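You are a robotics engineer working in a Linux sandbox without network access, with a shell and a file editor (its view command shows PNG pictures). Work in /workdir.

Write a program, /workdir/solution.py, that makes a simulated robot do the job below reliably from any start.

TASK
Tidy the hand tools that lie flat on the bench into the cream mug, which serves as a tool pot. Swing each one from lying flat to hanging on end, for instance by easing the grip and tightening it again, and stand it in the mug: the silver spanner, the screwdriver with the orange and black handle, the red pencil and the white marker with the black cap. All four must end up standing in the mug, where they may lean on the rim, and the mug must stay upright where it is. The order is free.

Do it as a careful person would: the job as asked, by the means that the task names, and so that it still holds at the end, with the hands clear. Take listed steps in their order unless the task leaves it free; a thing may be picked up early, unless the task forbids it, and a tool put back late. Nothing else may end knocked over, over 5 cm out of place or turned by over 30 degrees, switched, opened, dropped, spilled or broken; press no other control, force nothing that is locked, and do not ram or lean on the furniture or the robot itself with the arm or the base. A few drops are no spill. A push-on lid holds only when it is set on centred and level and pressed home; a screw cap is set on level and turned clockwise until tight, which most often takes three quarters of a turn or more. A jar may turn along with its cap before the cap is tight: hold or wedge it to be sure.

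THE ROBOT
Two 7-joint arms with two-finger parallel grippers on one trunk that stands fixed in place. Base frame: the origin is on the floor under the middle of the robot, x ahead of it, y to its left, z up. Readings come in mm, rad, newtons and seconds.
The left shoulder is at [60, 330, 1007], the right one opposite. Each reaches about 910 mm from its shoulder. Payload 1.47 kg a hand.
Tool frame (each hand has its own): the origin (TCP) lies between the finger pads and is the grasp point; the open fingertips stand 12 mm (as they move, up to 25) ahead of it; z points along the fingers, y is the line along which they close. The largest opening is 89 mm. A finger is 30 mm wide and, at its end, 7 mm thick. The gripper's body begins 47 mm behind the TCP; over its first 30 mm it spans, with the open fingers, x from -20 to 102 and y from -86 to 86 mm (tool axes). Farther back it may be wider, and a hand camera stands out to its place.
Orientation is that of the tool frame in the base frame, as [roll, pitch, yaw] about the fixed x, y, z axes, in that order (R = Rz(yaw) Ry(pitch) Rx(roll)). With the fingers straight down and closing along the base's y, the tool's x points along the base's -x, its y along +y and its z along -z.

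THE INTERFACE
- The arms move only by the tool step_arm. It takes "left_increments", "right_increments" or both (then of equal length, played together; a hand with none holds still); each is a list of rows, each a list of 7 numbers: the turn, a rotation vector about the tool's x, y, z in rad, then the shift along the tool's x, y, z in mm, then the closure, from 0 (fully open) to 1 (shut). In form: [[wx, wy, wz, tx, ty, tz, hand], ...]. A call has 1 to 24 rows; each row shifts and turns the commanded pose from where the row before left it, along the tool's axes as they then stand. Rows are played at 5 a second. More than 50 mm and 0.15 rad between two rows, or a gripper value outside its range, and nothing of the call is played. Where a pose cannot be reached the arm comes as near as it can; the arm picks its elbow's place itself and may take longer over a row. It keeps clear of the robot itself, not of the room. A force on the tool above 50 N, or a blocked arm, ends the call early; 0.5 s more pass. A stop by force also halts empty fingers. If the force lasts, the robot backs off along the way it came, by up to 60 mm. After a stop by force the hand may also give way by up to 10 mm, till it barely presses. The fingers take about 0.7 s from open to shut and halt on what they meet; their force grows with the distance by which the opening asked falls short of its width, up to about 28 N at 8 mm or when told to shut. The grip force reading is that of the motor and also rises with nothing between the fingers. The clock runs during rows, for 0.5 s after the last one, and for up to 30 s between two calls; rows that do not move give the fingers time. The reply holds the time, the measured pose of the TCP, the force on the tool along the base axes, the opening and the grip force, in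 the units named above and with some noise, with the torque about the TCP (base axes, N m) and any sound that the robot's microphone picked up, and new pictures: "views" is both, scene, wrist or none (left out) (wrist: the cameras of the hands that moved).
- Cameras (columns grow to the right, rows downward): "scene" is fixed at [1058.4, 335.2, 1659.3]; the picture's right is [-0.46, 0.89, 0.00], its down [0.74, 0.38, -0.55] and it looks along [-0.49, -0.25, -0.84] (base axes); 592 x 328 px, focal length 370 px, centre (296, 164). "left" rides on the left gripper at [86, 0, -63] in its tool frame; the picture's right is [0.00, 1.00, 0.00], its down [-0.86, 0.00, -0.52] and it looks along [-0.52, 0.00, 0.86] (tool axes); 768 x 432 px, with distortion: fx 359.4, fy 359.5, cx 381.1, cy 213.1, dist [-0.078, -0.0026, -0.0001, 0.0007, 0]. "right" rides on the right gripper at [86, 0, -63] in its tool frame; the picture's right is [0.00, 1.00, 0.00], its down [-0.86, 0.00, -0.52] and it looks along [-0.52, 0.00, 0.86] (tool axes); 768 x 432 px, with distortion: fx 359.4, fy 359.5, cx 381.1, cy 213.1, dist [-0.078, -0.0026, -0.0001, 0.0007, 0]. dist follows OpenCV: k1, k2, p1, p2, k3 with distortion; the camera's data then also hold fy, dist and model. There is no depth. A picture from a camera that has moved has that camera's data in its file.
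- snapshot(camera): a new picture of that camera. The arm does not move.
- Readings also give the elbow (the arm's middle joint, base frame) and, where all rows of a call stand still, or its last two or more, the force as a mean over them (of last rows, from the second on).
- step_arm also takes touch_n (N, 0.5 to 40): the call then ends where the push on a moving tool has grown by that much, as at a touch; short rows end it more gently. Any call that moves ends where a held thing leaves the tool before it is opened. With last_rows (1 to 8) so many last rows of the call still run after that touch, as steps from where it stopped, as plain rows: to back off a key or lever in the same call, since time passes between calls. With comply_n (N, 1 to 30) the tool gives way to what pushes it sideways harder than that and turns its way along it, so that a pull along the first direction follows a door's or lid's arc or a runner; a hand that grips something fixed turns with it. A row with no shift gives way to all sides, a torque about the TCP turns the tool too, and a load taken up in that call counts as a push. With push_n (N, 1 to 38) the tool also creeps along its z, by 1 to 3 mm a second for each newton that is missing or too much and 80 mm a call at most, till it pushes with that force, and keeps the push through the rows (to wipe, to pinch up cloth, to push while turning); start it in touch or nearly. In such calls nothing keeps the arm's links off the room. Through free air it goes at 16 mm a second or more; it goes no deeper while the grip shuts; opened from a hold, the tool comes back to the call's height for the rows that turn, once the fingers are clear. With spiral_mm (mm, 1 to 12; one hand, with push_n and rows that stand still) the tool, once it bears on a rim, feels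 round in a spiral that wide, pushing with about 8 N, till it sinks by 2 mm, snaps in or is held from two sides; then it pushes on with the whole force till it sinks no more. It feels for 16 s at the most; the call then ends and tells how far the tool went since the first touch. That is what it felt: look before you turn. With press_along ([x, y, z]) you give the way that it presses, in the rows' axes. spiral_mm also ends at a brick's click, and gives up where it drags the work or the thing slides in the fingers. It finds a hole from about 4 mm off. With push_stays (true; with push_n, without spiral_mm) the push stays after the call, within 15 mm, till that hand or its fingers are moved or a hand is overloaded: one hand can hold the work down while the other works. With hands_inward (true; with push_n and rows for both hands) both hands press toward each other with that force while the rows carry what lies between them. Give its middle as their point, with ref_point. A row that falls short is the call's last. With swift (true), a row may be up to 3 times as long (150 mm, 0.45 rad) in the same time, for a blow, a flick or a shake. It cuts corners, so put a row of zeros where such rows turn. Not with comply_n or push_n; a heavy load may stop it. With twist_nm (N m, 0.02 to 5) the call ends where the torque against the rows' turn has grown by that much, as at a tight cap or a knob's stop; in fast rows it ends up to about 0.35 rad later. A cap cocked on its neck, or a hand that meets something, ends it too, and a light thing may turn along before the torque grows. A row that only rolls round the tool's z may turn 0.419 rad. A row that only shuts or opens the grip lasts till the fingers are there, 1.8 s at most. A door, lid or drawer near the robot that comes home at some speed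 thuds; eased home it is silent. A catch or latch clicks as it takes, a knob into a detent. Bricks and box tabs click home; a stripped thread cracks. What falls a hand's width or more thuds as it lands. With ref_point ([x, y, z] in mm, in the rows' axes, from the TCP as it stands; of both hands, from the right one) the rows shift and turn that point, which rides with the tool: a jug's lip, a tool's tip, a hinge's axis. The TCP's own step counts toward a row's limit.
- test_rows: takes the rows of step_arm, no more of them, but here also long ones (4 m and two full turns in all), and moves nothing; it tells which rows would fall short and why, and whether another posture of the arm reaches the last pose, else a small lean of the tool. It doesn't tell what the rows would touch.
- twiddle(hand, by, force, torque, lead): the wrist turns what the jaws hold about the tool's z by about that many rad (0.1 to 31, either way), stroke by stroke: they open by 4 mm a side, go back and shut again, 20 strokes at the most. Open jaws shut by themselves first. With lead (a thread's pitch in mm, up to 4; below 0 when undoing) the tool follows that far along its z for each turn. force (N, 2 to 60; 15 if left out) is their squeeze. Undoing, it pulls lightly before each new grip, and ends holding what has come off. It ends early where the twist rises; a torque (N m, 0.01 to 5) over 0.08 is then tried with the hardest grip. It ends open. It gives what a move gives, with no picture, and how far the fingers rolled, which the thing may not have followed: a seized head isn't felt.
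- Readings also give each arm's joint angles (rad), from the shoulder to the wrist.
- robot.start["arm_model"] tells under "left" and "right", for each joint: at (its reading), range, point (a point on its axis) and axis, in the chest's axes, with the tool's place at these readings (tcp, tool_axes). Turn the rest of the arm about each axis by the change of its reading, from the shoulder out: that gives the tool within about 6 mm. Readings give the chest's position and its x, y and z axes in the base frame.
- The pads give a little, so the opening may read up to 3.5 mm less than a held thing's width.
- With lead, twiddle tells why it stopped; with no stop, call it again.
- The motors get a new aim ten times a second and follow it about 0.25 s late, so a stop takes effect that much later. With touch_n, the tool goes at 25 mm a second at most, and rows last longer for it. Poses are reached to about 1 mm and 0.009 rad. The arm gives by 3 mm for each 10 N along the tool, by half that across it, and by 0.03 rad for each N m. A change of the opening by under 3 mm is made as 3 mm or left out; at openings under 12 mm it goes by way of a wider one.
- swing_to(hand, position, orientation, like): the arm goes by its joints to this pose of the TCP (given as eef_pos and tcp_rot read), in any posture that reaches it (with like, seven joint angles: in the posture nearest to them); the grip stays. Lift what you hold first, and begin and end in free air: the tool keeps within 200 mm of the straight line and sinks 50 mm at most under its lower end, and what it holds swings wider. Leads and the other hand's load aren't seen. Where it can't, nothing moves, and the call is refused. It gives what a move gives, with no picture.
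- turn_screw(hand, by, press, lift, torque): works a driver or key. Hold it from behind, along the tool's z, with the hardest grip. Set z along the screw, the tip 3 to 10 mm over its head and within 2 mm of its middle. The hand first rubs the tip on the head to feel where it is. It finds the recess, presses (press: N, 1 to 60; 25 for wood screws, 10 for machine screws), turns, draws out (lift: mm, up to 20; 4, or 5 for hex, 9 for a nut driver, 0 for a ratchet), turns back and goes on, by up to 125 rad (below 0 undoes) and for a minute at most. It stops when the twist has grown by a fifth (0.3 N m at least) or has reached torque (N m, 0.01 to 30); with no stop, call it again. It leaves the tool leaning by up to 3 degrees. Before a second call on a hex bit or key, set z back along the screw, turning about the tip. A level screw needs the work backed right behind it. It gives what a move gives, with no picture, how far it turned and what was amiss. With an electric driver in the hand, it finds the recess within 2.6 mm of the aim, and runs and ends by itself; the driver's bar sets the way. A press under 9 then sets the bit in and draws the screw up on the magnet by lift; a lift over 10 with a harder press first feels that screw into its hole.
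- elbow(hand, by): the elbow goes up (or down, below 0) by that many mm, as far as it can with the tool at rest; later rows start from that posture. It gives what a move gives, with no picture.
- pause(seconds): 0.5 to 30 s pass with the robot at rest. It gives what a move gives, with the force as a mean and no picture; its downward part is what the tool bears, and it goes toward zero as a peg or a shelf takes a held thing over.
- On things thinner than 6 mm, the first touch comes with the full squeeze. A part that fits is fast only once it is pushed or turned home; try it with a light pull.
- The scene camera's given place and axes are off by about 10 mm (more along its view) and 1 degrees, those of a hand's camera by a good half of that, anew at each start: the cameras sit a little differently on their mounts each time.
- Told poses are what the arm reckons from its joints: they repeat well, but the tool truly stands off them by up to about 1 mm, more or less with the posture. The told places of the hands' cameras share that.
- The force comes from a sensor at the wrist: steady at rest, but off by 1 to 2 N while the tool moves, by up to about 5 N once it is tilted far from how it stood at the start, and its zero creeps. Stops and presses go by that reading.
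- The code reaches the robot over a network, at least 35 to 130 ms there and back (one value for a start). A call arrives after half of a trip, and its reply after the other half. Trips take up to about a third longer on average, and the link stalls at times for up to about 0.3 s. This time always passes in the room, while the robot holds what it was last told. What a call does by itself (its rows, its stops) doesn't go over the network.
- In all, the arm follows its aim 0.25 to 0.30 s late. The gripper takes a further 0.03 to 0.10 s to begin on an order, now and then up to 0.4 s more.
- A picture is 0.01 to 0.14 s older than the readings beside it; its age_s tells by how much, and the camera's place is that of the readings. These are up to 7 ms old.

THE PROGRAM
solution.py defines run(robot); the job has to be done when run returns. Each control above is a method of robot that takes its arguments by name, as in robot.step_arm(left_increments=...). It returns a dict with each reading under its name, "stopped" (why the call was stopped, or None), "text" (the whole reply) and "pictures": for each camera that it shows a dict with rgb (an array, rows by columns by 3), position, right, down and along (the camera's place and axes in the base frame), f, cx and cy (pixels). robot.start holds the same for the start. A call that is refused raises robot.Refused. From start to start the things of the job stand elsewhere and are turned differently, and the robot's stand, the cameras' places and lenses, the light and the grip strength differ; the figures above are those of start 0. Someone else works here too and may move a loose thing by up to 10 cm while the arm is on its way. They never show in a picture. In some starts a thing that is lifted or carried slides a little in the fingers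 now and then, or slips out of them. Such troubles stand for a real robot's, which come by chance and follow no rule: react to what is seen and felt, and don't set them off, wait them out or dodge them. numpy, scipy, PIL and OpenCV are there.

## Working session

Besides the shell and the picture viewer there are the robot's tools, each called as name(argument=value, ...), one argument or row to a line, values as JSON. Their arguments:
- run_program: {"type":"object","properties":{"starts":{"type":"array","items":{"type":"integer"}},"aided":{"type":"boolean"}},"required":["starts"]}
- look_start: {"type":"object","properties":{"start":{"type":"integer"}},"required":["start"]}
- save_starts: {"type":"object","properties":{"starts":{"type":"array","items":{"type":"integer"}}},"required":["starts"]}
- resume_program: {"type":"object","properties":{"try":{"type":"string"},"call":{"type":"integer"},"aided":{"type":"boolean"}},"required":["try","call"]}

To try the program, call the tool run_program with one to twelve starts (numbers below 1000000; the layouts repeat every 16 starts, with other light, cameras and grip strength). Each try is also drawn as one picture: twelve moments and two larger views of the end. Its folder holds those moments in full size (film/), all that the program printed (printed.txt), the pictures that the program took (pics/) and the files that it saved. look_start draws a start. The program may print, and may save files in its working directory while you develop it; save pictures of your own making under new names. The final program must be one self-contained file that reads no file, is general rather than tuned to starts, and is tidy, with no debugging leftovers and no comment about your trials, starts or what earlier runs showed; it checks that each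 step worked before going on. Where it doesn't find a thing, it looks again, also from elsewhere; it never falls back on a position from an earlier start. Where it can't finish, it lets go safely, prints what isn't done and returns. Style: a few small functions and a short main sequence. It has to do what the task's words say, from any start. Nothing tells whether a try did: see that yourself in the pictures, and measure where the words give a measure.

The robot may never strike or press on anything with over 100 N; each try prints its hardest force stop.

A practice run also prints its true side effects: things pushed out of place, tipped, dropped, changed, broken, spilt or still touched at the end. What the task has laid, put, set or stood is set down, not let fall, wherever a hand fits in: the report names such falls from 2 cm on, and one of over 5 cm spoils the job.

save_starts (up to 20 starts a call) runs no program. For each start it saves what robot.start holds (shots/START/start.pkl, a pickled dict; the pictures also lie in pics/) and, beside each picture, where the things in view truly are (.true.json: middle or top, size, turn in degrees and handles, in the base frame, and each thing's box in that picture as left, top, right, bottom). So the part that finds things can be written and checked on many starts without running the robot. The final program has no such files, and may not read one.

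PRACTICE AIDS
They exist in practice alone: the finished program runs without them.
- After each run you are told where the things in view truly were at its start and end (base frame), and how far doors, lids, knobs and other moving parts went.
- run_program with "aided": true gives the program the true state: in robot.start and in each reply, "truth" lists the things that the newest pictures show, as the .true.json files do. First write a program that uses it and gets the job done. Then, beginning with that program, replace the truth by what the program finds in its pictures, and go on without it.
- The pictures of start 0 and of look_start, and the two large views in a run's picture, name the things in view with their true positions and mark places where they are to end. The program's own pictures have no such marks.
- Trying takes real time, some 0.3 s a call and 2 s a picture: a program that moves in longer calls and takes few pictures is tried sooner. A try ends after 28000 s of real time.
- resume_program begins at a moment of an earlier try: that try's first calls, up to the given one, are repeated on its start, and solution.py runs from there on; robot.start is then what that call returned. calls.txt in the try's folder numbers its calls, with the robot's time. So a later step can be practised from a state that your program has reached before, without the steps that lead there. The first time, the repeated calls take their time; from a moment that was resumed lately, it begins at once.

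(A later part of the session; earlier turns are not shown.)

```bash
cd /workdir; cat -n dev/core.py | sed -n 380,800p
```

```text
   380	
   381	
   382	@dataclass
   383	class World:
   384	    """What is known of the bench."""
   385	    mug: np.ndarray = None
   386	    handle: np.ndarray = None
   387	    lying: dict = field(default_factory=dict)       # tool: (start, axis)
   388	    standing: dict = field(default_factory=dict)    # tool: (start, axis), as seen in the mug
   389	    flipped: dict = field(default_factory=dict)     # tool: which way up it was last brought to the mug
   390	    missing: set = field(default_factory=set)       # tools that no search has found
   391	    failed: list = field(default_factory=list)      # (tool, hand, grip) of the grasps that came to nothing
   392	
   393	    def room(self, balls, tools):
   394	        """The least distance of each set of balls from these tools."""
   395	        room = np.full(balls.shape[:-2], 99.)
   396	        for ball in (ball for tool, pose in tools.items() for ball in tool.balls(*pose)):
   397	            room = np.minimum(room, (norm(balls[..., :3] - ball[:3]) - balls[..., 3]).min(-1) - ball[3])
   398	        return room
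   399	
   400	    def room_by_mug(self, balls):
   401	        """The least distance of each set of balls from the mug, its handle and what stands in it."""
   402	        offset = balls[..., :3] - self.mug
   403	        body = np.maximum(norm(offset[..., :2]) - MUG_OUTSIDE, offset[..., 2] - MUG_HEIGHT)
   404	        handle = np.maximum(norm((offset - self.handle * 60)[..., :2]) - 17, offset[..., 2] - MUG_HEIGHT + 8)
   405	        return np.minimum((np.minimum(body, handle) - balls[..., 3]).min(-1), self.room(balls, self.standing))
   406	
   407	
   408	# ---------------------------------------------------------------- the arms
   409	
   410	def hand_balls(place, axes, opening):
   411	    """Balls that fill a hand: fingers, knuckles, body, wrist and camera."""
   412	    gap = opening / 2
   413	    half = np.array([(10, gap + 4, 19, 5), (0, gap + 4, 19, 5), (-10, gap + 4, 19, 5), (7, gap + 7, 3, 9),
   414	                     (-7, gap + 7, 3, 9), (0, gap + 15, -20, 16), (0, 45, -45, 21), (0, 25, -78, 34), (0, 18, -130, 42),
   415	                     (0, 0, -200, 55), (92, 8, -80, 24), (55, 0, -90, 22), (-40, 10, -100, 22)])
   416	    balls = np.vstack([half, half * (1, -1, 1, 1)])
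   417	    return np.column_stack([place + balls[:, :3] @ axes.T, balls[:, 3]])
   418	
   419	
   420	def shifted(balls, shifts):
   421	    return balls + np.pad(shifts, [(0, 0)] * (shifts.ndim - 1) + [(0, 1)])[..., None, :]
   422	
   423	
   424	class Arm:
   425	    def __init__(self, robot, name):
   426	        self.robot, self.name, self.side = robot, name, 1 if name == 'left' else -1
   427	        self.shoulder = np.add(robot.start['chest position'], robot.start['arm_model'][name]['point'][0])
   428	        self.closure, self.held_width, self.fix = 0., 0., None
   429	        self.read(robot.start)
   430	
   431	    def read(self, reply):
   432	        self.place = np.array(reply[f'{self.name}_eef_pos'])
   433	        self.axes = Rotation.from_euler('xyz', reply[f'{self.name}_tcp_rot']).as_matrix()
   434	        self.width, self.roll = reply[f'{self.name}_width'], reply[f'{self.name}_joint angles'][6] * self.side
   435	        if self.width < self.held_width / 2:
   436	            self.held_width = 0.
   437	            raise Setback('it slipped out of the fingers')
   438	        return reply['stopped']
   439	
   440	    def play(self, rows, **guard):
   441	        """Plays the rows and tells why they were stopped, if they were."""
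   442	        for i in range(0, len(rows), 24):
   443	            stopped = self.read(self.robot.step_arm(**{f'{self.name}_increments': rows[i:i + 24]}, **guard))
   444	            if stopped:
   445	                return stopped
   446	
   447	    def follow(self, poses, step=35., **guard):
   448	        place, axes, rows = self.place, self.axes, []
   449	        for to_place, to_axes in poses:
   450	            turn = Rotation.from_matrix(axes.T @ to_axes).as_rotvec()
   451	            count = int(max(norm(to_place - place) / step, norm(turn) / .13)) + 1
   452	            for i in range(count):
   453	                shift = (to_place - place) @ axes @ Rotation.from_rotvec(turn * i / count).as_matrix()
   454	                rows.append([*(turn / count).tolist(), *(shift / count).tolist(), self.closure])
   455	            place, axes = to_place, to_axes
   456	        return self.play(rows, **guard)
   457	
   458	    def shift(self, by, **options):
   459	        return self.follow([(self.place + by, self.axes)], **options)
   460	
   461	    def stance(self):
   462	        """Place, yaw and tilt of the hand."""
   463	        yaw = bearing(np.cross(UP, self.axes[:, 1]))
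   464	        return self.place, yaw, np.arctan2(self.axes[:, 2] @ heading(yaw), -self.axes[2, 2])
   465	
   466	    def route(self, stances):
   467	        """Poses through these stances, turning the way round that the wrist's roll allows."""
   468	        place, yaw, tilt = self.stance()
   469	        roll, poses = self.roll + wrap(yaw - bearing(place - self.shoulder) - self.roll), []
   470	        yaw = roll + bearing(place - self.shoulder)
   471	        for to_place, to_yaw, to_tilt in stances:
   472	            outward = bearing(to_place - self.shoulder)
   473	            to_yaw = outward + wrap(to_yaw - outward)
   474	            count = int(max(norm(to_place - place) / 34, np.hypot(to_yaw - yaw, to_tilt - tilt) / .125)) + 1
   475	            poses += [(place + (to_place - place) * s, attitude(yaw + (to_yaw - yaw) * s, tilt + (to_tilt - tilt) * s))
   476	                      for s in np.arange(1, count + 1) / count]
   477	            place, yaw, tilt = to_place, to_yaw, to_tilt
   478	        return poses
   479	
   480	    def go(self, *stances):
   481	        """Goes through the stances and tells whether it got there."""
   482	        poses = self.route(stances)
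   483	        self.follow(poses)
   484	        place, axes = poses[-1]
   485	        return norm(self.place - place) < 6 and Rotation.from_matrix(self.axes.T @ axes).magnitude() < .06
   486	
   487	    def overreach(self, place):
   488	        """How far a place lies beyond what the arm reaches with the fingers down."""
   489	        wrist = place + UP * 247 - self.shoulder
   490	        return norm(wrist[:2]) - 76 - np.sqrt(max(628 ** 2 - wrist[2] ** 2, 0))
   491	
   492	    def above(self, place, z):
   493	        """The point at height z that is nearest above the place and in reach."""
   494	        place = at_height(place, z)
   495	        return place - heading(bearing(place - self.shoulder)) * max(0, self.overreach(place))
   496	
   497	    def set_opening(self, width):
   498	        self.closure, self.held_width = float(np.clip(1 - width / 89, 0, 1)), 0.
   499	        self.play([[0.] * 6 + [self.closure]])
   500	
   501	    def raise_elbow(self):
   502	        self.read(self.robot.elbow(hand=self.name, by=200))
   503	
   504	    def park(self):
   505	        """Backs off, rises and waits in front of its shoulder with open fingers."""
   506	        _, yaw, tilt = self.stance()
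   507	        if self.place[2] < TRAVEL - 40:
   508	            back = self.place - self.axes[:, 2] * 50
   509	            self.go((back, yaw, tilt), (self.above(back, TRAVEL) if tilt < .5 else at_height(back, TRAVEL), yaw, tilt))
   510	        self.go((at_height(self.shoulder + (340, 0, 0), TRAVEL + 90), -.3 * self.side, .5))
   511	        self.set_opening(89)
   512	        self.raise_elbow()
   513	
   514	    def look(self):
   515	        picture = self.robot.snapshot(camera=self.name)['pictures'][self.name]
   516	        return View(picture, np.zeros(6) if self.fix is None else self.fix)
   517	
   518	    def look_at(self, target, yaw, tilt, distance):
   519	        self.go((target - attitude(yaw, tilt) @ (SIGHT * distance + CAMERA), yaw, tilt))
   520	        return self.look()
   521	
   522	    def toward(self, mug):
   523	        """The yaw at which the level hand comes at the mug with its elbow high: from its own side."""
   524	        return bearing(mug - self.shoulder) - .8 * self.side
   525	
   526	
   527	# ---------------------------------------------------------------- looking around
   528	
   529	def survey(arm, world, offset=(0, 0)):
   530	    """Looks at the arm's half of the bench from four sides and notes what lies there."""
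   531	    middle = at_height(np.array([600, 50 + 210 * arm.side]) + offset, BENCH)
   532	    views = [arm.look_at(middle + (ahead, -inward * arm.side, 0), yaw * arm.side, tilt, distance)
   533	             for ahead, inward, yaw, tilt, distance in
   534	             ((20, 0, 1.4, .26, 370), (40, 0, 0, .7, 420), (-40, 0, -1.4, .54, 355), (-20, 80, -.35, .35, 355))]
   535	    arm.park()
   536	    if arm.fix is None:
   537	        arm.fix = calibrate(views)
   538	    for tool in TOOLS:
   539	        if tool not in world.standing:
   540	            pose, match = find_lying(tool, views)
   541	            if match > .32:
   542	                world.lying[tool] = pose
   543	    return views
   544	
   545	
   546	def search(arms, world, found):
   547	    """Surveys from ever other places until `found` says so."""
   548	    views = []
   549	    for offset, arm in product([(0, 0), (-90, -70), (40, 90)], arms):
   550	        views += survey(arm, world, np.multiply(offset, (1, arm.side)))
   551	        if found(views):
   552	            return True
   553	    return False
   554	
   555	
   556	def note_mug(world, views, least=.3):
   557	    mug, match = find_mug(views)
   558	    if match > least:
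   559	        world.mug = mug
   560	    return match > least
   561	
   562	
   563	def watch(watcher, arm, mug):
   564	    """A side view of the mug and of the place where the other arm's tool hangs before it."""
   565	    target = mug + UP * 140 - heading(arm.toward(mug)) * 60
   566	    return watcher.look_at(target, bearing(mug - watcher.shoulder) + .25 * watcher.side, 1.4, 300)
   567	
   568	
   569	def inspect(arm, watcher, world):
   570	    """Looks at the mug from three sides and notes which tools stand in it, and how."""
   571	    views = [watch(watcher, arm, world.mug)]
   572	    watcher.park()
   573	    views += [arm.look_at(world.mug + UP * 125, arm.toward(world.mug), tilt, 280) for tilt in (1.2, .6)]
   574	    arm.park()
   575	    if not note_mug(world, views):
   576	        raise Setback('the mug is not where it was')
   577	    world.handle, world.standing = find_handle(views, world.mug), {}
   578	    for tool in (tool for tool in TOOLS if tool in world.flipped and tool not in world.lying):
   579	        pose, match = find_standing(tool, world.flipped[tool], views, world.mug)
   580	        if match > .24:
   581	            world.standing[tool] = pose
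   582	            for view in views:
   583	                view.blank(tool.balls(*pose))
   584	
   585	
   586	# ---------------------------------------------------------------- planning
   587	
   588	def plan_grasp(arms, world, tool):
   589	    """The arm, grip, stance and opening with the most room and reach."""
   590	    others = {other: pose for other, pose in world.lying.items() if other is not tool}
   591	    plans = []
   592	    for arm, grip in product(arms, tool.grips):
   593	        foot, up = tool.ends(*world.lying[tool], grip.flipped)
   594	        length, yaw = tool.outline.length, bearing(up)
   595	        width = 2 * tool.outline.radius_at(length - grip.reach if grip.flipped else grip.reach)
   596	        axes, pinch = attitude(yaw, grip.pivot), foot + up * grip.reach
   597	        place = at_height(pinch - axes[:, 2] * (FINGERTIP - tool.outline.thickness / 2), BENCH + FINGERTIP)
   598	        hand = shifted(hand_balls(place, axes, width + 14), np.arange(0, 200, 25)[:, None] * UP)
   599	        cost = (grip.cost + 25 * world.failed.count((tool, arm.name, grip))
   600	                + 4 * max(0, 15 - world.room_by_mug(hand).min()) + 4 * max(0, 2 - world.room(hand[0], others))
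   601	                + 6 * max(0, arm.overreach(place + UP * 60) + 5) + 80 * ((place - world.mug)[1] * arm.side < 0)
   602	                + 3 * abs(wrap(yaw - bearing(place - arm.shoulder)) + .8 * arm.side))
   603	        plans.append((cost, arm, grip, (place, yaw, grip.pivot), width))
   604	    return min(plans, key=lambda plan: plan[0])[1:]
   605	
   606	
   607	def plan_carry(arm, world, tool, grip):
   608	    """Stances that bring the level tool to the place of the swing: low, if the mug is not in the way."""
   609	    place, yaw, tilt = arm.stance()
   610	    toward = arm.toward(world.mug)
   611	    goal = world.mug - heading(toward) * 210
   612	    up = np.array([np.cos(grip.pivot), 0, np.sin(grip.pivot)])
   613	    plans = []
   614	    for cost, z, aside in ((0, 80, 0), (3, 80, 70), (6, 80, 140), (20, TRAVEL - BENCH, 0)):
   615	        stances = [(arm.above(place, BENCH + z), yaw, tilt),
   616	                   (arm.above(place + (0, aside * arm.side, 0), BENCH + z), yaw, tilt),
   617	                   (at_height(goal, BENCH + z), toward - .4 * arm.side, tilt)]
   618	        poses = arm.route(stances)[1:]
   619	        hand = np.array([hand_balls(p, axes, arm.width) for p, axes in poses])
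   620	        load = np.array([tool.balls(*tool.ends(p + axes @ grip.foot(), axes @ up, grip.flipped)) for p, axes in poses])
   621	        plans.append((cost + 2 * max(0, 20 - world.room_by_mug(np.hstack([hand, load])).min()), stances))
   622	    return min(plans, key=lambda plan: plan[0])[1]
   623	
   624	
   625	def plan_slot(arm, world, tool, grip, blocked):
   626	    """Where to stand the foot, and the hand's yaw: the way down with the most room for tool and hand."""
   627	    feet = at_height(np.array(list(product(range(-30, 31, 2), repeat=2))), 0)
   628	    feet = feet[norm(feet) < MUG_INSIDE - tool.outline.thickness / 2]
   629	    floor, plans = world.mug + UP * MUG_FLOOR, []
   630	    for swerve in (0, -.3, .3):
   631	        yaw = arm.toward(world.mug) + swerve
   632	        axes = attitude(yaw, np.pi / 2 + grip.pivot)
   633	        rod = tool.balls(*tool.ends(floor, UP, grip.flipped))
   634	        flat = np.maximum(rod[:, 3:] - tool.outline.thickness / 2 - 1, 0)
   635	        rod = np.vstack([rod + np.hstack([flat * way * axes[:, 1], -flat]) for way in (-1, 1)])
   636	        hand = hand_balls(floor - axes @ grip.foot(), axes, arm.width + 8)
   637	        down = np.arange(0, 106, 15)[:, None] * UP
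   638	        path = np.vstack([down, down[-1] - np.arange(15, 76, 20)[:, None] * heading(yaw)])
   639	        wall = (MUG_INSIDE - norm((shifted(rod, feet)[..., :3] - floor)[..., :2]) - rod[:, 3]).min(1)
   640	        by_rod = np.min([world.room(shifted(rod, feet + step), world.standing) for step in path], 0)
   641	        by_hand = np.min([world.room_by_mug(shifted(hand, feet + step)) for step in path[::2]], 0)
   642	        cost = (np.maximum(0, 6 - wall) ** 2 + .6 * np.maximum(0, 6 - by_rod) ** 2 + .4 * np.maximum(0, 6 - by_hand) ** 2
   643	                + 1.5 * norm(feet[:, :2] - tool.slot) + 15 * abs(swerve)
   644	                + sum(12 * np.maximum(0, 9 - norm(feet - foot)) for foot in blocked))
   645	        plans.append((cost.min(), feet[cost.argmin()], yaw))
   646	    return min(plans, key=lambda plan: plan[0])[1:]
   647	
   648	
   649	# ---------------------------------------------------------------- the steps
   650	
   651	def reach_for(arms, world, tool):
   652	    """Brings a hand over the tool, following it if it has been moved. Gives the last plan."""
   653	    arm, grip, (place, yaw, tilt), width = plan_grasp(arms, world, tool)
   654	    for _ in range(4):
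   655	        arm.set_opening(width + 14)
   656	        arm.go((arm.above(arm.place, max(TRAVEL, arm.place[2])), *arm.stance()[1:]), (arm.above(place, TRAVEL), yaw, tilt))
   657	        if not arm.go((arm.above(place, BENCH + 105), yaw, tilt)):
   658	            world.failed.append((tool, arm.name, grip))
   659	            raise Setback('the hand does not get over it')
   660	        pose, match = find_lying(tool, [arm.look()])
   661	        if match < .35:
   662	            pose, match = find_lying(tool, [arm.look_at(at_height(place, BENCH) - heading(yaw) * 40, yaw, tilt, 370)])
   663	        if match < .35:
   664	            raise Setback('it is not where it was seen')
   665	        world.lying[tool] = pose
   666	        plan = plan_grasp(arms, world, tool)
   667	        if plan[0] is not arm:
   668	            arm.park()
   669	        elif arm.place[2] < BENCH + 120 and norm(plan[2][0] - place) < 20 and abs(wrap(plan[2][1] - yaw)) < .15:
   670	            return plan
   671	        arm, grip, (place, yaw, tilt), width = plan
   672	    raise Setback('it does not stay in one place')
   673	
   674	
   675	def pick(arms, world, tool):
   676	    """Pinches the tool with the fingertips down on the bench. Gives the arm and its grip."""
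   677	    arm, grip, (place, yaw, tilt), width = reach_for(arms, world, tool)
   678	    world.failed.append((tool, arm.name, grip))
   679	    if not arm.go((place + UP * 45, yaw, tilt)):
   680	        raise Setback('the hand does not get down to it')
   681	    if not arm.follow([(place + UP * 10, attitude(yaw, tilt))], 5, touch_n=3):
   682	        arm.follow([(place - UP * 6, attitude(yaw, tilt))], 2, touch_n=3)
   683	    if arm.place[2] > place[2] + 3 + 15 * abs(tilt):
   684	        raise Setback('a finger came down on something')
   685	    arm.set_opening(0)
   686	    if abs(arm.width - width) > 3.5:
   687	        arm.set_opening(max(width, arm.width) + 14)
   688	        raise Setback('the fingers did not close on it')
   689	    world.failed.pop()
   690	    del world.lying[tool]
   691	    arm.held_width = arm.width
   692	    return arm, Grip(grip.reach, grip.flipped, grip.pivot, FINGERTIP - tool.outline.thickness / 2)
   693	
   694	
   695	def hanging(grip, foot, yaw):
   696	    """The stance in which the tool hangs straight down with its foot at this point."""
   697	    tilt = np.pi / 2 + grip.pivot
   698	    return foot - attitude(yaw, tilt) @ grip.foot(), yaw, tilt
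   699	
   700	
   701	def swing(arm, world, grip, carry):
   702	    """Carries the tool clear of the mug and swings it from level to hanging on end."""
   703	    place, yaw, tilt = carry[-1]
   704	    if not arm.go(*carry, (at_height(place, max(place[2], BENCH + 140)), yaw, tilt)):
   705	        raise Setback('the hand does not get to the place of the swing')
   706	    arm.raise_elbow()
   707	    toward = arm.toward(world.mug)
   708	    if not arm.go(hanging(grip, world.mug - heading(toward) * 200 + UP * 115, toward)):
   709	        raise Setback('the wrist does not swing it on end')
   710	
   711	
   712	def lower(arm, tool, grip, foot, yaw):
   713	    """Lowers the hanging tool by touch, leaning it over at the last. Tells whether it got to the bottom."""
   714	    place, _, tilt = hanging(grip, foot, yaw)
   715	    lean = Rotation.from_rotvec(np.cross(UP, (*tool.lean, 0)) / (MUG_HEIGHT - MUG_FLOOR)).as_matrix()
   716	    leant, leant_axes = foot + lean @ (place - foot), lean @ attitude(yaw, tilt)
   717	    if not arm.follow([(place + UP * 35, attitude(yaw, tilt)), (leant + UP * 12, leant_axes)], 5, touch_n=3):
   718	        arm.follow([(leant - UP * 12, leant_axes)], 2, touch_n=2)
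   719	    return (arm.place + arm.axes @ grip.foot() - foot)[2] < 14
   720	
   721	
   722	def stand(arm, watcher, world, tool, grip):
   723	    """Stands the hanging tool in the mug, measuring both anew until the foot hangs over a free place."""
   724	    before = watch(watcher, arm, world.mug)
   725	    note_mug(world, [before])
   726	    toward = arm.toward(world.mug)
   727	    arm.go(hanging(grip, world.mug - heading(toward) * 125 + UP * 115, toward))
   728	    blocked, slot = [], None
   729	    for _ in range(10):
   730	        view, mug = watcher.look(), world.mug
   731	        if not note_mug(world, [view], .25):
   732	            raise Setback('the mug is not in sight')
   733	        seen, match = find_held(tool, grip, arm, before, view)
   734	        if match > .27 and (norm((seen.foot() - grip.foot())[1:]) > 5 or abs(seen.reach - grip.reach) > 7):
   735	            grip, slot = seen, None
   736	        if slot is None or norm(world.mug - mug) > 5:
   737	            slot, yaw = plan_slot(arm, world, tool, grip, blocked)
   738	            over = world.mug + slot + UP * (MUG_HEIGHT + 17)
   739	            far = norm((arm.place + arm.axes @ grip.foot() - over)[:2]) > 60
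   740	            if not arm.go(*[hanging(grip, over - heading(yaw) * 80, yaw)] * int(far), hanging(grip, over, yaw)):
   741	                raise Setback('the hand does not get over the mug')
   742	            world.flipped[tool] = grip.flipped
   743	        elif lower(arm, tool, grip, world.mug + slot + UP * MUG_FLOOR, yaw):
   744	            arm.set_opening(arm.width + 12)
   745	            arm.shift(-arm.axes[:, 2] * 40 + UP * 4, step=8)
   746	            arm.shift(-heading(yaw) * 70 + UP * 120)
   747	            return arm.set_opening(89)
   748	        else:
   749	            arm.go(hanging(grip, over, yaw))
   750	            blocked, slot = blocked + [slot], None
   751	    raise Setback('it does not go down in the mug')
   752	
   753	
   754	def lay_back(arm, carry, start):
   755	    """Takes the tool back the way it came and sets it down."""
   756	    place, yaw, tilt = arm.stance()
   757	    clear = [(at_height(place, max(place[2], TRAVEL + 20)), yaw, tilt)] if tilt > .5 else []
   758	    arm.go(*clear, (at_height(carry[-1][0], max(place[2], BENCH + 140)), *carry[-1][1:]), *carry[::-1])
   759	    arm.follow([(start[0] - UP * 3, attitude(*start[1:]))], 4, touch_n=4)
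   760	    arm.set_opening(arm.width + 14)
   761	
   762	
   763	def tidy(arms, world, tool):
   764	    """One attempt at taking a tool from the bench to the mug."""
   765	    if tool not in world.lying and not search(arms, world, lambda _: tool in world.lying):
   766	        world.missing.add(tool)
   767	        return inspect(*arms, world)
   768	    arm, grip = pick(arms, world, tool)
   769	    watcher = arms[1 - arms.index(arm)]
   770	    start, carry = arm.stance(), plan_carry(arm, world, tool, grip)
   771	    try:
   772	        swing(arm, world, grip, carry)
   773	        stand(arm, watcher, world, tool, grip)
   774	    finally:
   775	        if arm.held_width:
   776	            lay_back(arm, carry, start)
   777	    inspect(arm, watcher, world)
   778	
   779	
   780	def run(robot):
   781	    arms, world = [Arm(robot, 'left'), Arm(robot, 'right')], World()
   782	    for arm in arms:
   783	        _, yaw, tilt = arm.stance()
   784	        arm.go((at_height(arm.shoulder + (320, 0, 0), TRAVEL + 110), yaw + 1.2 * arm.side, tilt))
   785	
   786	    def mug_found(views):
   787	        if len(views) >= 8 and note_mug(world, views[-8:], .18):
   788	            world.handle = find_handle(views, world.mug)
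   789	            return True
   790	
   791	    if not search(arms, world, mug_found):
   792	        return print('Nothing is done: the mug was not found.')
   793	    for tool in [tool for tool in TOOLS for _ in range(4)] * 2:
   794	        if tool not in world.standing and tool not in world.missing:
   795	            try:
   796	                tidy(arms, world, tool)
   797	            except (Setback, robot.Refused) as trouble:
   798	                print(f'{tool.name}: {trouble}')
   799	                world.lying.pop(tool, None)
   800	                for arm in sorted(arms, key=lambda arm: arm.place[2]):
```

```bash
cd /workdir; cat dev/wrap.py; cat dev/rec.py; cat dev/t1.py
```

```text
# ================================================================ dev logging
import pickle as _pk, time as _time, builtins as _bi, traceback as _tb
_LOG, _PICS, _CALLS, _T, _ST = [], [], [], {}, dict(n=0, clock=0)
def _log(*a): _LOG.append('%3d %6.1f ' % (_ST['n'], _ST['clock']) + ' '.join(map(str, a)))
def print(*a): _log('PRINT', *a); _bi.print(*a)
np.set_printoptions(suppress=True, linewidth=200, precision=1)
_TN = {'spanner': 'spanner', 'pencil': 'pencil', 'screwdriver': 'cross screwdriver', 'marker': 'whiteboard marker'}
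class _Robot:
    def __init__(s, r): s.r = r; s.start = r.start; s.Refused = r.Refused
    def __getattr__(s, k):
        f = getattr(s.r, k)
        def g(**kw):
            r = f(**kw); _ST['n'] += 1; _ST['clock'] = r.get('clock', _ST['clock'])
            for t in r.get('truth', []): _T[t['name']] = t
            if k == 'snapshot':
                p = dict(r['pictures'][kw['camera']]); p['rgb'] = cv2.imencode('.png', p['rgb'])[1]
                r['pictures'][kw['camera']]['id'] = p['id'] = len(_PICS); _PICS.append(dict(pic=p, hand=kw['camera'], truth=r.get('truth'), n=_ST['n']))
            else:
                h = kw.get('hand') or ('left' if 'left_increments' in kw else 'right')
                _log('     ', k[:5], h[0], np.round(r[h + '_eef_pos']).astype(int), 'w', r[h + '_width'], 'q', np.round(r[h + '_joint angles'], 1), 'elb', int(r[h + '_elbow'][2]), 'F', np.round(r[h + '_wrist_force']), ('STOP ' + str(r['stopped'])[:60]) if r['stopped'] else '', r.get('sound') or '')
            return r
        return g
def _err(tool, pose):
    t = _T.get(_TN[tool.name])
    mid = pose[0] + pose[1] * (tool.outline.length / 2 + (12 if tool.name == 'marker' else 0))
    return 'mid %s ax %s err %s' % (mid.round(), np.round(pose[1] * 100), (mid - t['centre']) if t else '')
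def _hook(name, show):
    f = globals()[name]
    def g(*a, **k):
        t = _time.time(); r = f(*a, **k)
        try: _log(name, show(r, *a), '(%.1fs)' % (_time.time() - t))
        except Exception as e: _log(name, 'logerr', repr(e))
        return r
    globals()[name] = g
_ids = lambda vs: [v.picture['id'] for v in vs]
def _rec(kind, **k): _CALLS.append(dict(kind=kind, n=_ST['n'], truth=dict(_T), **k)); return ''
def _tmug():
    if 'mug' in _T: return np.array(_T['mug']['centre']) - 17.5 * heading(np.radians(_T['mug']['yaw']))
_hook('calibrate', lambda r, vs: '%s %s' % (r[:3], np.degrees(r[3:])) + _rec('fix', fix=r, ids=_ids(vs)))
_hook('find_lying', lambda r, t, vs: '%s %s %.2f %s' % (t.name, _ids(vs), r[1], _err(t, r[0])) + _rec('lying', tool=t.name, ids=_ids(vs), r=r))
_hook('find_mug', lambda r, vs: '%s %.2f %s err %s' % (_ids(vs), r[1], r[0], (r[0] - _tmug())[:2] if 'mug' in _T else '') + _rec('mug', ids=_ids(vs), r=r))
_hook('find_handle', lambda r, vs, m: '%d true %s' % (np.degrees(bearing(r)), _T.get('mug', {}).get('yaw')))
def _held(r, t, g, arm, b, v):
    s = r[0]; up = arm.axes @ [np.cos(s.pivot), 0, np.sin(s.pivot)]; pose = t.ends(arm.place + arm.axes @ s.foot(), up, s.flipped)
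    return '%s %s %.2f reach %.0f pivot %.0f depth %.0f %s' % (t.name, _ids([b, v]), r[1], s.reach, np.degrees(s.pivot), s.depth, _err(t, pose)) + _rec('held', tool=t.name, ids=_ids([b, v]), r=(pose, r[1]), grip=(g.reach, g.flipped, g.pivot, g.depth), place=arm.place, axes=arm.axes)
_hook('find_held', _held)
_hook('find_standing', lambda r, t, f, vs, m: '%s %s %.2f %s' % (t.name, _ids(vs), r[1], _err(t, r[0])) + _rec('standing', tool=t.name, ids=_ids(vs), r=r, flipped=f, mug=m))
_hook('plan_grasp', lambda r, *a: '%s %s %s yaw %d' % (r[0].name, (r[1].reach, r[1].flipped), r[2][0], np.degrees(r[2][1])))
_hook('plan_carry', lambda r, *a: '%s' % [s[0].round() for s in r])
_hook('plan_slot', lambda r, arm, w, *a: '%s swerve %.1f' % (r[0], r[1] - arm.toward(w.mug)))
_hook('lower', lambda r, arm, t, g, foot, yaw: '%s foot %s' % (r, arm.place + arm.axes @ g.foot() - foot))
_go = Arm.go
def _go2(s, *st):
    ok = _go(s, *st)
    if not ok: _log('SHORT', s.name, st[-1][0].round(), np.degrees(st[-1][1:]).round(), 'by', (s.place - st[-1][0]).round(), np.degrees(Rotation.from_matrix(s.axes.T @ attitude(*st[-1][1:])).magnitude()).round())
    return ok
Arm.go = _go2
_run = run
def run(robot):
    try: _run(_Robot(robot))
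    except Exception: _log(_tb.format_exc()); raise
    finally:
        open('log.txt', 'w').write('\n'.join(_LOG) + '\n'); _pk.dump(dict(pics=_PICS, calls=_CALLS), open('rec.pkl', 'wb'))
import sys; sys.path.insert(0,'dev')
from core import *
import pickle, glob, time
np.set_printoptions(suppress=True,linewidth=220,precision=1)
TN = {'spanner': 'spanner', 'pencil': 'pencil', 'screwdriver': 'cross screwdriver', 'marker': 'whiteboard marker'}
TL={t.name:t for t in TOOLS}
class Rec:
    def __init__(s,run):
        d=pickle.load(open(run+'/rec.pkl','rb')); s.pics,s.calls=d['pics'],d['calls']; s.name=run.split('/')[-1]
        s.fix={s.pics[c['ids'][0]]['hand']:c['fix'] for c in s.calls if c['kind']=='fix'}
    def view(s,i):
        p=dict(s.pics[i]['pic']); p['rgb']=cv2.imdecode(p['rgb'],1); return View(p,s.fix[s.pics[i]['hand']])
def recs(pat): return (Rec(r) for p in pat.split(',') for r in sorted(glob.glob('runs/'+p+'*')) if glob.glob(r+'/rec.pkl'))
def err(tool,pose,truth):
    t=truth.get(TN[tool.name]); mid=pose[0]+pose[1]*(tool.outline.length/2+(12 if tool.name=='marker' else 0))
    return mid-t['centre'] if t else np.full(3,np.nan)
def line(im,v,tool,pose,col=(255,0,0)):
    for p in v.project(tool.balls(*pose)[::2,:3]): cv2.circle(im,(int(p[0]),int(p[1])),1,col,-1)
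def crop(im,v,P,w=240,h=300,dy=0):
    u,r=v.project(P).astype(int); u=np.clip(u-w//2,0,768-w); r=np.clip(r-h//2+dy,0,432-h); return im[r:r+h,u:u+w].copy()
def sheet(ims,cols):
    while len(ims)%cols: ims.append(ims[0]*0)
    cv2.imwrite('tmp/a.png',np.vstack([np.hstack(ims[i:i+cols]) for i in range(0,len(ims),cols)]))
def label(im,t): cv2.putText(im,t,(2,12),0,.42,(255,255,255),1,cv2.LINE_AA); return im
if __name__=='__main__':
    kind,pat=sys.argv[1:3]; tools=sys.argv[3].split(',') if len(sys.argv)>3 else list(TN); ims=[]
    for R in recs(pat):
        for c in R.calls:
            if c['kind']==kind and c['tool'] in tools:
                for i in (c['ids'][1:] if kind=='held' else c['ids']):
                    v=R.view(i); im=v.picture['rgb'][...,::-1].copy(); pose=c['r'][0]; line(im,v,TL[c['tool']],pose)
                    ims.append(label(crop(im,v,pose[0]+pose[1]*90),'%s #%d %s %.2f'%(R.name[4:],i,c['tool'][:3],c['r'][1])))
    sheet(ims,9 if kind=='standing' else 8)
import sys; sys.path.insert(0,'dev')
from core import *
import pickle, time
FIX = pickle.load(open('tmp/fix.pkl','rb'))
NAMES={'spanner':'spanner','pencil':'pencil','screwdriver':'cross screwdriver','marker':'whiteboard marker'}
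np.set_printoptions(suppress=True,linewidth=220,precision=1)
class A: pass
for run in sorted(FIX):
    R=pickle.load(open(run+'/rec.pkl','rb')); print(run); fix={}
    for h in ['left','right']:
        t=time.time(); V=[View(x['pic'],np.zeros(6)) for x in R if x['tag']=='survey' and x['hand']==h]; fix[h]=calibrate(V); d=fix[h]-FIX[run][h][:6]
        print('  fix diff',d[:3],np.degrees(d[3:]),'%.1fs'%(time.time()-t))
    for x in R: x['v']=View(x['pic'],fix[x['hand']])
    V=[x['v'] for x in R if x['tag']=='survey']; mug,m=find_mug(V); T={t['name']:t for x in R[:8] for t in x['truth']}
    print('  mug %.2f'%m,mug-T['mug']['centre']+17.5*heading(np.radians(T['mug']['yaw'])),'handle',np.degrees(bearing(find_handle(V,mug))).round(),T['mug']['yaw'])
    G={x['tag']:x for x in R}; fl={}
    for tool in TOOLS:
        tn=NAMES[tool.name]; L=tool.outline.length; off=L/2+(12 if tool.name=='marker' else 0)
        x=G['swung '+tn]; a=A(); a.place,a.axes,w=x['other']['left' if x['hand']=='right' else 'right']
        back={'marker':11,'screwdriver':78,'spanner':45,'pencil':22}[tool.name]
        res=[find_held(tool,Grip(L-back,f,0,25-tool.outline.thickness/2),a,G['empty '+tn]['v'],x['v']) for f in (False,True)]
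        s,val=max(res,key=lambda r:r[1]); fl[tool]=s.flipped
        st,ax=tool.ends(a.place+a.axes@s.foot(),a.axes@[np.cos(s.pivot),0,np.sin(s.pivot)],s.flipped); T={t['name']:t for t in x['truth']}
        print('  held',tool.name,w,'%.2f'%val,np.array([s.reach,np.degrees(s.pivot),s.depth]),a.axes.T@(st+ax*off-T[tn]['centre']) if tn in T else '')
    X=[G[t+' pencil'] for t in ['left','side','top']]; V=[x['v'] for x in X]; T={t['name']:t for x in X for t in x['truth']}; mug,_=find_mug(V)
    print('  handle',np.degrees(bearing(find_handle(V,mug))).round(),T['mug']['yaw'])
    for tool in TOOLS:
        t=time.time(); (st,ax),val=find_standing(tool,fl[tool],V,mug); off=tool.outline.length/2+(12 if tool.name=='marker' else 0)
        print('  standing',tool.name,'%.2f'%val,st+ax*off-T[NAMES[tool.name]]['centre'] if NAMES[tool.name] in T else 'absent','%.1fs'%(time.time()-t))
        if val>.1:
            for v in V: v.blank(tool.balls(st,ax))
```

```bash
cd /workdir; sed -n 795,830p dev/core.py; python3 dev/rec.py standing 007 spanner; grep -v '      ' runs/007_start4/log.txt | cut -c1-200
```

```text
            try:
                tidy(arms, world, tool)
            except (Setback, robot.Refused) as trouble:
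                print(f'{tool.name}: {trouble}')
                world.lying.pop(tool, None)
                for arm in sorted(arms, key=lambda arm: arm.place[2]):
                    arm.park()
    missing = [tool.name for tool in TOOLS if tool not in world.standing]
    print(f'Not standing in the mug: {", ".join(missing)}.' if missing else 'All four tools stand in the mug.')
 14   24.8 calibrate [ -2.9   5.3 -10.3] [-0.1  0.2 -0.1] (0.8s)
 14   24.8 find_lying marker [0, 1, 2, 3] 0.44 mid [ 682. -231.  759.] ax [100.   0.   0.] err [ 4.9 -4.7  0. ] (1.0s)
 14   24.8 find_lying screwdriver [0, 1, 2, 3] 0.19 mid [770. 786. 766.] ax [   1. -100.    0.] err [ 228.9 1004.9    0.5] (1.5s)
 14   24.8 find_lying pencil [0, 1, 2, 3] 0.81 mid [686. 394. 754.] ax [-38.  93.   0.] err [ 0.7 -1.1  0. ] (1.1s)
 14   24.8 find_lying spanner [0, 1, 2, 3] 0.56 mid [625. 231. 754.] ax [ 98. -22.   0.] err [ 0.6 -0.4  0. ] (2.0s)
 26   50.4 calibrate [0.3 8.6 4.1] [ 0.2  0.3 -0.7] (0.9s)
 26   50.4 find_lying marker [4, 5, 6, 7] 0.78 mid [ 680. -225.  759.] ax [100.   1.   0.] err [3.3 0.7 0. ] (0.9s)
 26   50.4 find_lying screwdriver [4, 5, 6, 7] 0.47 mid [ 542. -216.  766.] ax [  -0. -100.    0.] err [0.9 2.9 0.5] (1.3s)
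 26   50.4 find_lying pencil [4, 5, 6, 7] 0.13 mid [686. 395. 754.] ax [-36.  93.   0.] err [0.5 0.2 0. ] (1.2s)
 26   50.4 find_lying spanner [4, 5, 6, 7] 0.16 mid [626. 233. 754.] ax [-98.  21.   0.] err [2.  2.2 0. ] (2.0s)
 26   50.4 find_mug [0, 1, 2, 3, 4, 5, 6, 7] 0.40 [697.9  24.5 750. ] err [0.2 0. ] (1.5s)
 26   50.4 find_handle -92 true -92.0 (0.0s)
 26   50.4 plan_grasp right (123, False) [ 723.1 -225.   775. ] yaw 0 (0.0s)
 30   63.8 find_lying marker [8] 0.89 mid [ 674. -225.  759.] ax [100.   1.   0.] err [-3.   0.9  0. ] (0.2s)
 30   63.8 plan_grasp right (123, False) [ 716.8 -224.5  775. ] yaw 0 (0.0s)
 34   70.7 plan_carry [array([ 717., -225.,  830.]), array([ 717., -225.,  830.]), array([ 643., -178.,  830.])] (0.0s)
 39   82.2 find_mug [9] 0.50 [698.2  24.9 750. ] err [0.6 0.4] (0.1s)
 41   83.6 find_mug [10] 0.51 [698.2  24.5 750. ] err [0.6 0. ] (0.1s)
 41   83.6 find_held marker [9, 10] 0.48 reach 115 pivot 2 depth 20 mid [666. -94. 952.] ax [  1.   3. 100.] err [1.2 2.4 4.6] (0.3s)
 41   83.6 plan_slot [18.  8.  0.] swerve 0.0 (0.0s)
 43   85.7 find_mug [11] 0.42 [698.3  25.3 750. ] err [0.7 0.8] (0.1s)
 43   85.7 find_held marker [9, 11] 0.48 reach 117 pivot 2 depth 19 mid [716.  31. 940.] ax [ -0.  -0. 100.] err [0.6 0.9 2.5] (0.3s)
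 45   92.9 lower True foot [0.1 1.1 1.9] (6.5s)
 61  112.1 find_mug [12, 13, 14] 0.51 [698.3  24.3 750. ] err [ 0.7 -0.2] (0.3s)
 61  112.1 find_handle -92 true -92.0 (0.0s)
 61  112.1 find_standing marker [12, 13, 14] 0.63 mid [716.  34. 837.] ax [  6.   5. 100.] err [-0.  -1.5  3. ] (0.6s)
 61  112.1 plan_grasp right (129, False) [ 541.8 -244.2  775. ] yaw -90 (0.0s)
 65  120.9 find_lying screwdriver [15] 0.58 mid [ 542. -215.  766.] ax [  -1. -100.    0.] err [1.3 4.1 0.5] (0.4s)
 65  120.9 plan_grasp right (129, False) [ 542. -243.  775.] yaw -90 (0.0s)
 69  127.9 plan_carry [array([ 542., -244.,  830.]), array([ 542., -244.,  830.]), array([ 643., -178.,  830.])] (0.0s)
 75  143.2 find_mug [16] 0.50 [700.2  24.1 750. ] err [ 2.6 -0.3] (0.1s)
 77  144.6 find_mug [17] 0.43 [698.4  24.6 750. ] err [0.8 0.1] (0.1s)
 77  144.6 find_held screwdriver [16, 17] 0.27 reach 156 pivot -53 depth 20 mid [680. -52. 952.] ax [-18. -64.  75.] err [-1.3 -2.3 -1.2] (0.3s)
 77  144.6 plan_slot [ -8. -12.   0.] swerve 0.0 (0.4s)
 79  146.9 find_mug [18] 0.45 [698.5  24.9 750. ] err [0.9 0.4] (0.2s)
 79  146.9 find_held screwdriver [16, 18] 0.24 reach 166 pivot -54 depth 11 mid [702.  55. 945.] ax [-17. -65.  74.] err [-1.1 -2.7 -5. ] (0.4s)
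 81  153.5 lower True foot [-1.3 -0.4  5.6] (6.6s)
 97  173.6 find_mug [19, 20, 21] 0.48 [698.5  23.9 750. ] err [ 0.9 -0.6] (0.3s)
 97  173.6 find_handle -92 true -92.0 (0.0s)
 97  173.6 find_standing marker [19, 20, 21] 0.57 mid [712.  35. 837.] ax [ -1.   4. 100.] err [ 0.1 -2.   3.2] (0.5s)
 97  173.6 find_standing screwdriver [19, 20, 21] 0.15 mid [721.  37. 850.] ax [36. 24. 90.] err [ 17.1 -42.5  21.7] (1.0s)
108  191.4 find_lying screwdriver [22, 23, 24, 25] 0.19 mid [771. 793. 766.] ax [  -1. -100.    0.] err [ 66.7 714.4 -62.5] (1.5s)
108  191.4 find_lying pencil [22, 23, 24, 25] 0.80 mid [686. 394. 754.] ax [-38.  93.   0.] err [ 0.6 -1.3  0. ] (1.1s)
108  191.4 find_lying spanner [22, 23, 24, 25] 0.57 mid [625. 231. 754.] ax [ 98. -22.   0.] err [ 0.7 -0.5  0. ] (1.0s)
119  211.4 find_lying screwdriver [26, 27, 28, 29] 0.12 mid [694. 206. 766.] ax [-98.  19.   0.] err [-10.1 127.2 -62.5] (1.5s)
119  211.4 find_lying pencil [26, 27, 28, 29] 0.13 mid [683. 395. 754.] ax [-39.  92.   0.] err [-2.3  0.1  0. ] (1.2s)
119  211.4 find_lying spanner [26, 27, 28, 29] 0.15 mid [626. 233. 754.] ax [-98.  20.   0.] err [2.3 1.9 0. ] (1.2s)
130  231.4 find_lying screwdriver [30, 31, 32, 33] 0.13 mid [750.  70. 766.] ax [ 35. -94.   0.] err [ 45.5  -8.7 -62.5] (1.4s)
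130  231.4 find_lying pencil [30, 31, 32, 33] 0.73 mid [685. 394. 754.] ax [-37.  93.   0.] err [ 0.5 -0.7  0. ] (1.5s)
130  231.4 find_lying spanner [30, 31, 32, 33] 0.55 mid [626. 231. 754.] ax [ 98. -21.   0.] err [2.  0.1 0. ] (1.1s)
141  253.4 find_lying screwdriver [34, 35, 36, 37] 0.11 mid [641. 218. 766.] ax [-98.  22.   0.] err [-63.  139.2 -62.5] (1.6s)
141  253.4 find_lying pencil [34, 35, 36, 37] 0.37 mid [684. 397. 754.] ax [-39.  92.   0.] err [-1.3  1.7  0. ] (1.2s)
141  253.4 find_lying spanner [34, 35, 36, 37] 0.19 mid [626. 232. 754.] ax [-98.  21.   0.] err [2.2 0.8 0. ] (1.3s)
152  273.6 find_lying screwdriver [38, 39, 40, 41] 0.15 mid [715.  62. 766.] ax [-15. -99.   0.] err [ 10.8 -17.5 -62.5] (1.8s)
152  273.6 find_lying pencil [38, 39, 40, 41] 0.86 mid [686. 392. 754.] ax [-38.  92.   0.] err [ 1.5 -2.8  0. ] (1.4s)
152  273.6 find_lying spanner [38, 39, 40, 41] 0.52 mid [626. 229. 754.] ax [ 98. -22.   0.] err [ 2.1 -1.9  0. ] (1.4s)
163  294.9 find_lying screwdriver [42, 43, 44, 45] 0.18 mid [600. 226. 766.] ax [ 98. -22.   0.] err [-103.6  146.7  -62.5] (2.0s)
163  294.9 find_lying pencil [42, 43, 44, 45] 0.07 mid [808. -80. 754.] ax [   6. -100.    0.] err [ 123.5 -475.     0. ] (1.4s)
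163  294.9 find_lying spanner [42, 43, 44, 45] 0.11 mid [880. -66. 754.] ax [  -2. -100.    0.] err [ 256.2 -297.4    0. ] (1.6s)
175  318.6 find_mug [46, 47, 48] 0.46 [699.   25.5 750. ] err [1.4 1. ] (0.3s)
175  318.6 find_handle -92 true -92.0 (0.0s)
175  318.6 find_standing marker [46, 47, 48] 0.49 mid [714.  35. 837.] ax [  0.   8. 100.] err [ 2.3 -2.2  3. ] (0.5s)
175  318.6 find_standing screwdriver [46, 47, 48] 0.16 mid [697.  49. 856.] ax [-21.  15.  97.] err [ -6.6 -29.6  28.2] (0.8s)
175  318.6 plan_grasp left (147, True) [709.4 337.2 775. ] yaw -67 (0.0s)
179  327.5 find_lying pencil [49] 0.67 mid [687. 395. 754.] ax [-40.  91.   0.] err [1.7 0.2 0. ] (0.3s)
179  327.5 plan_grasp left (147, True) [710.8 340.8 775. ] yaw -66 (0.0s)
183  334.1 plan_carry [array([712., 341., 830.]), array([712., 341., 830.]), array([632., 224., 830.])] (0.0s)
188  344.1 find_mug [50] 0.44 [697.1  24.4 750. ] err [-0.6 -0.1] (0.1s)
190  346.2 find_mug [51] 0.44 [696.8  24.5 750. ] err [-0.8 -0. ] (0.1s)
190  346.2 find_held pencil [50, 51] 0.62 reach 148 pivot 1 depth 22 mid [657. 143. 951.] ax [  -1.    2. -100.] err [ 0.  -0.9  0.8] (0.2s)
190  346.2 plan_slot [-22.   6.   0.] swerve 0.0 (1.1s)
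192  349.3 find_mug [52] 0.42 [697.2  24.2 750. ] err [-0.5 -0.3] (0.1s)
192  349.3 find_held pencil [50, 52] 0.56 reach 145 pivot 3 depth 25 mid [676.  30. 952.] ax [  -1.    4. -100.] err [-0.4 -1.5  3. ] (0.2s)
194  356.8 lower True foot [ 0.4  0.8 -0.4] (10.2s)
210  379.6 find_mug [53, 54, 55] 0.44 [697.9  24.3 750. ] err [ 0.2 -0.2] (0.3s)
210  379.6 find_handle -92 true -92.0 (0.0s)
210  379.6 find_standing marker [53, 54, 55] 0.47 mid [712.  35. 837.] ax [  4.  -1. 100.] err [-0.3 -1.9  3.2] (0.5s)
210  379.6 find_standing screwdriver [53, 54, 55] 0.21 mid [692.  23. 860.] ax [  1.  -4. 100.] err [-11.9 -55.8  31.7] (0.7s)
210  379.6 find_standing pencil [53, 54, 55] 0.72 mid [708.   3. 832.] ax [-12.  51. -85.] err [ 3.1 -3.8  2.5] (0.5s)
210  379.6 plan_grasp left (126, False) [663.1 220.7 775. ] yaw -12 (0.0s)
214  387.8 find_lying spanner [56] 0.69 mid [621. 232. 754.] ax [ 98. -21.   0.] err [-2.6  0.6  0. ] (0.4s)
214  387.8 plan_grasp left (126, False) [658.5 223.5 775. ] yaw -12 (0.0s)
218  394.1 plan_carry [array([658., 223., 830.]), array([658., 223., 830.]), array([631., 223., 830.])] (0.0s)
221  401.4 PRINT spanner: it slipped out of the fingers
239  427.7 find_lying screwdriver [57, 58, 59, 60] 0.18 mid [772. 791. 766.] ax [   1. -100.    0.] err [ 67.7 712.4 -62.5] (1.8s)
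239  427.7 find_lying spanner [57, 58, 59, 60] 0.51 mid [635. 208. 754.] ax [ 84. -55.   0.] err [ 3.1 -1.9  0. ] (1.2s)
239  427.7 plan_grasp left (126, False) [666.9 187.3 775. ] yaw -33 (0.0s)
243  437.9 find_lying spanner [61] 0.68 mid [630. 211. 754.] ax [ 84. -55.   0.] err [-1.9  1.4  0. ] (0.3s)
243  437.9 plan_grasp left (126, False) [662.  190.6 775. ] yaw -33 (0.0s)
247  444.9 plan_carry [array([662., 191., 830.]), array([662., 191., 830.]), array([631., 223., 830.])] (0.0s)
252  456.3 find_mug [62] 0.43 [697.4  24.5 750. ] err [-0.2  0.1] (0.1s)
254  457.7 find_mug [63] 0.42 [697.6  24.2 750. ] err [ 0.  -0.3] (0.1s)
254  457.7 find_held spanner [62, 63] 0.39 reach 126 pivot -1 depth 19 mid [657. 145. 953.] ax [ -0.   1. 100.] err [ 0.4  1.6 -1.5] (0.2s)
254  457.7 plan_slot [-16.   6.   0.] swerve 0.3 (2.1s)
256  462.0 find_mug [64] 0.40 [697.   23.8 750. ] err [-0.6 -0.6] (0.1s)
256  462.0 find_held spanner [62, 64] 0.24 reach 111 pivot 1 depth 21 mid [681.  31. 964.] ax [  2.  -2. 100.] err [ 0.1  1.  12.2] (0.2s)
258  469.1 lower True foot [-0.8 -3.4  5.6] (14.0s)
274  489.9 find_mug [65, 66, 67] 0.41 [699.4  24.7 750. ] err [1.8 0.2] (0.2s)
274  489.9 find_handle -92 true -92.0 (0.0s)
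274  489.9 find_standing marker [65, 66, 67] 0.40 mid [717.  36. 837.] ax [  2.   4. 100.] err [ 1.2 -3.4  2.2] (0.4s)
274  489.9 find_standing screwdriver [65, 66, 67] 0.19 mid [700.  21. 860.] ax [  2.  -4. 100.] err [ -8.5 -57.5  31.6] (0.7s)
274  489.9 find_standing pencil [65, 66, 67] 0.71 mid [715.   8. 832.] ax [-17.  50. -85.] err [ 1.8 -2.3  1.5] (0.5s)
274  489.9 find_standing spanner [65, 66, 67] 0.23 mid [683.  38. 828.] ax [-39.  43.  81.] err [ 1.1 -1.  -0.5] (0.4s)
285  509.9 find_lying screwdriver [68, 69, 70, 71] 0.19 mid [771. 793. 766.] ax [  -1. -100.    0.] err [ 63.2 715.  -62.5] (1.5s)
285  509.9 find_lying spanner [68, 69, 70, 71] 0.12 mid [915. 249. 754.] ax [-80.  60.   0.] err [233.2 209.5 -75. ] (1.1s)
296  530.8 find_lying screwdriver [72, 73, 74, 75] 0.12 mid [775. -63. 766.] ax [   1. -100.    0.] err [  67.1 -140.9  -62.5] (1.4s)
296  530.8 find_lying spanner [72, 73, 74, 75] 0.13 mid [881. -71. 754.] ax [   0. -100.    0.] err [ 198.7 -110.4  -75. ] (1.1s)
307  549.3 find_lying screwdriver [76, 77, 78, 79] 0.13 mid [759.  60. 766.] ax [ 42. -91.   0.] err [ 51.5 -18.3 -62.5] (1.6s)
307  549.3 find_lying spanner [76, 77, 78, 79] 0.14 mid [861. 710. 754.] ax [-100.   -2.    0.] err [179.4 670.9 -75. ] (1.4s)
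318  569.5 find_lying screwdriver [80, 81, 82, 83] 0.11 mid [787.  -4. 766.] ax [-16. -99.   0.] err [ 79.4 -81.6 -62.5] (1.8s)
318  569.5 find_lying spanner [80, 81, 82, 83] 0.12 mid [884. -90. 754.] ax [ -0. 100.   0.] err [ 202.1 -128.9  -75. ] (1.5s)
329  590.5 find_lying screwdriver [84, 85, 86, 87] 0.16 mid [772. 793. 766.] ax [   0. -100.    0.] err [ 64.  714.7 -62.5] (1.6s)
329  590.5 find_lying spanner [84, 85, 86, 87] 0.15 mid [899. 260. 754.] ax [-80.  60.   0.] err [216.9 221.5 -75. ] (1.2s)
340  609.8 find_lying screwdriver [88, 89, 90, 91] 0.11 mid [775. -65. 766.] ax [   2. -100.    0.] err [  66.8 -142.9  -62.5] (1.4s)
340  609.8 find_lying spanner [88, 89, 90, 91] 0.11 mid [879. -67. 754.] ax [  -1. -100.    0.] err [ 197.1 -105.7  -75. ] (1.2s)
352  630.0 find_mug [92, 93, 94] 0.42 [699.5  24.6 750. ] err [1.8 0.1] (0.3s)
352  630.0 find_handle -92 true -92.0 (0.0s)
352  630.0 find_standing marker [92, 93, 94] 0.44 mid [718.  36. 837.] ax [  0.   9. 100.] err [ 2.3 -2.7  1.9] (0.5s)
352  630.0 find_standing screwdriver [92, 93, 94] 0.19 mid [699.  22. 860.] ax [  4.  -5. 100.] err [ -9.2 -55.6  31.5] (0.7s)
352  630.0 find_standing pencil [92, 93, 94] 0.71 mid [714.   9. 831.] ax [-19.  50. -85.] err [ 0.7 -1.3  1. ] (0.5s)
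352  630.0 find_standing spanner [92, 93, 94] 0.22 mid [685.  35. 827.] ax [-41.  45.  80.] err [ 3.2 -3.8 -1.9] (0.4s)
352  630.0 PRINT Not standing in the mug: screwdriver, spanner.
```

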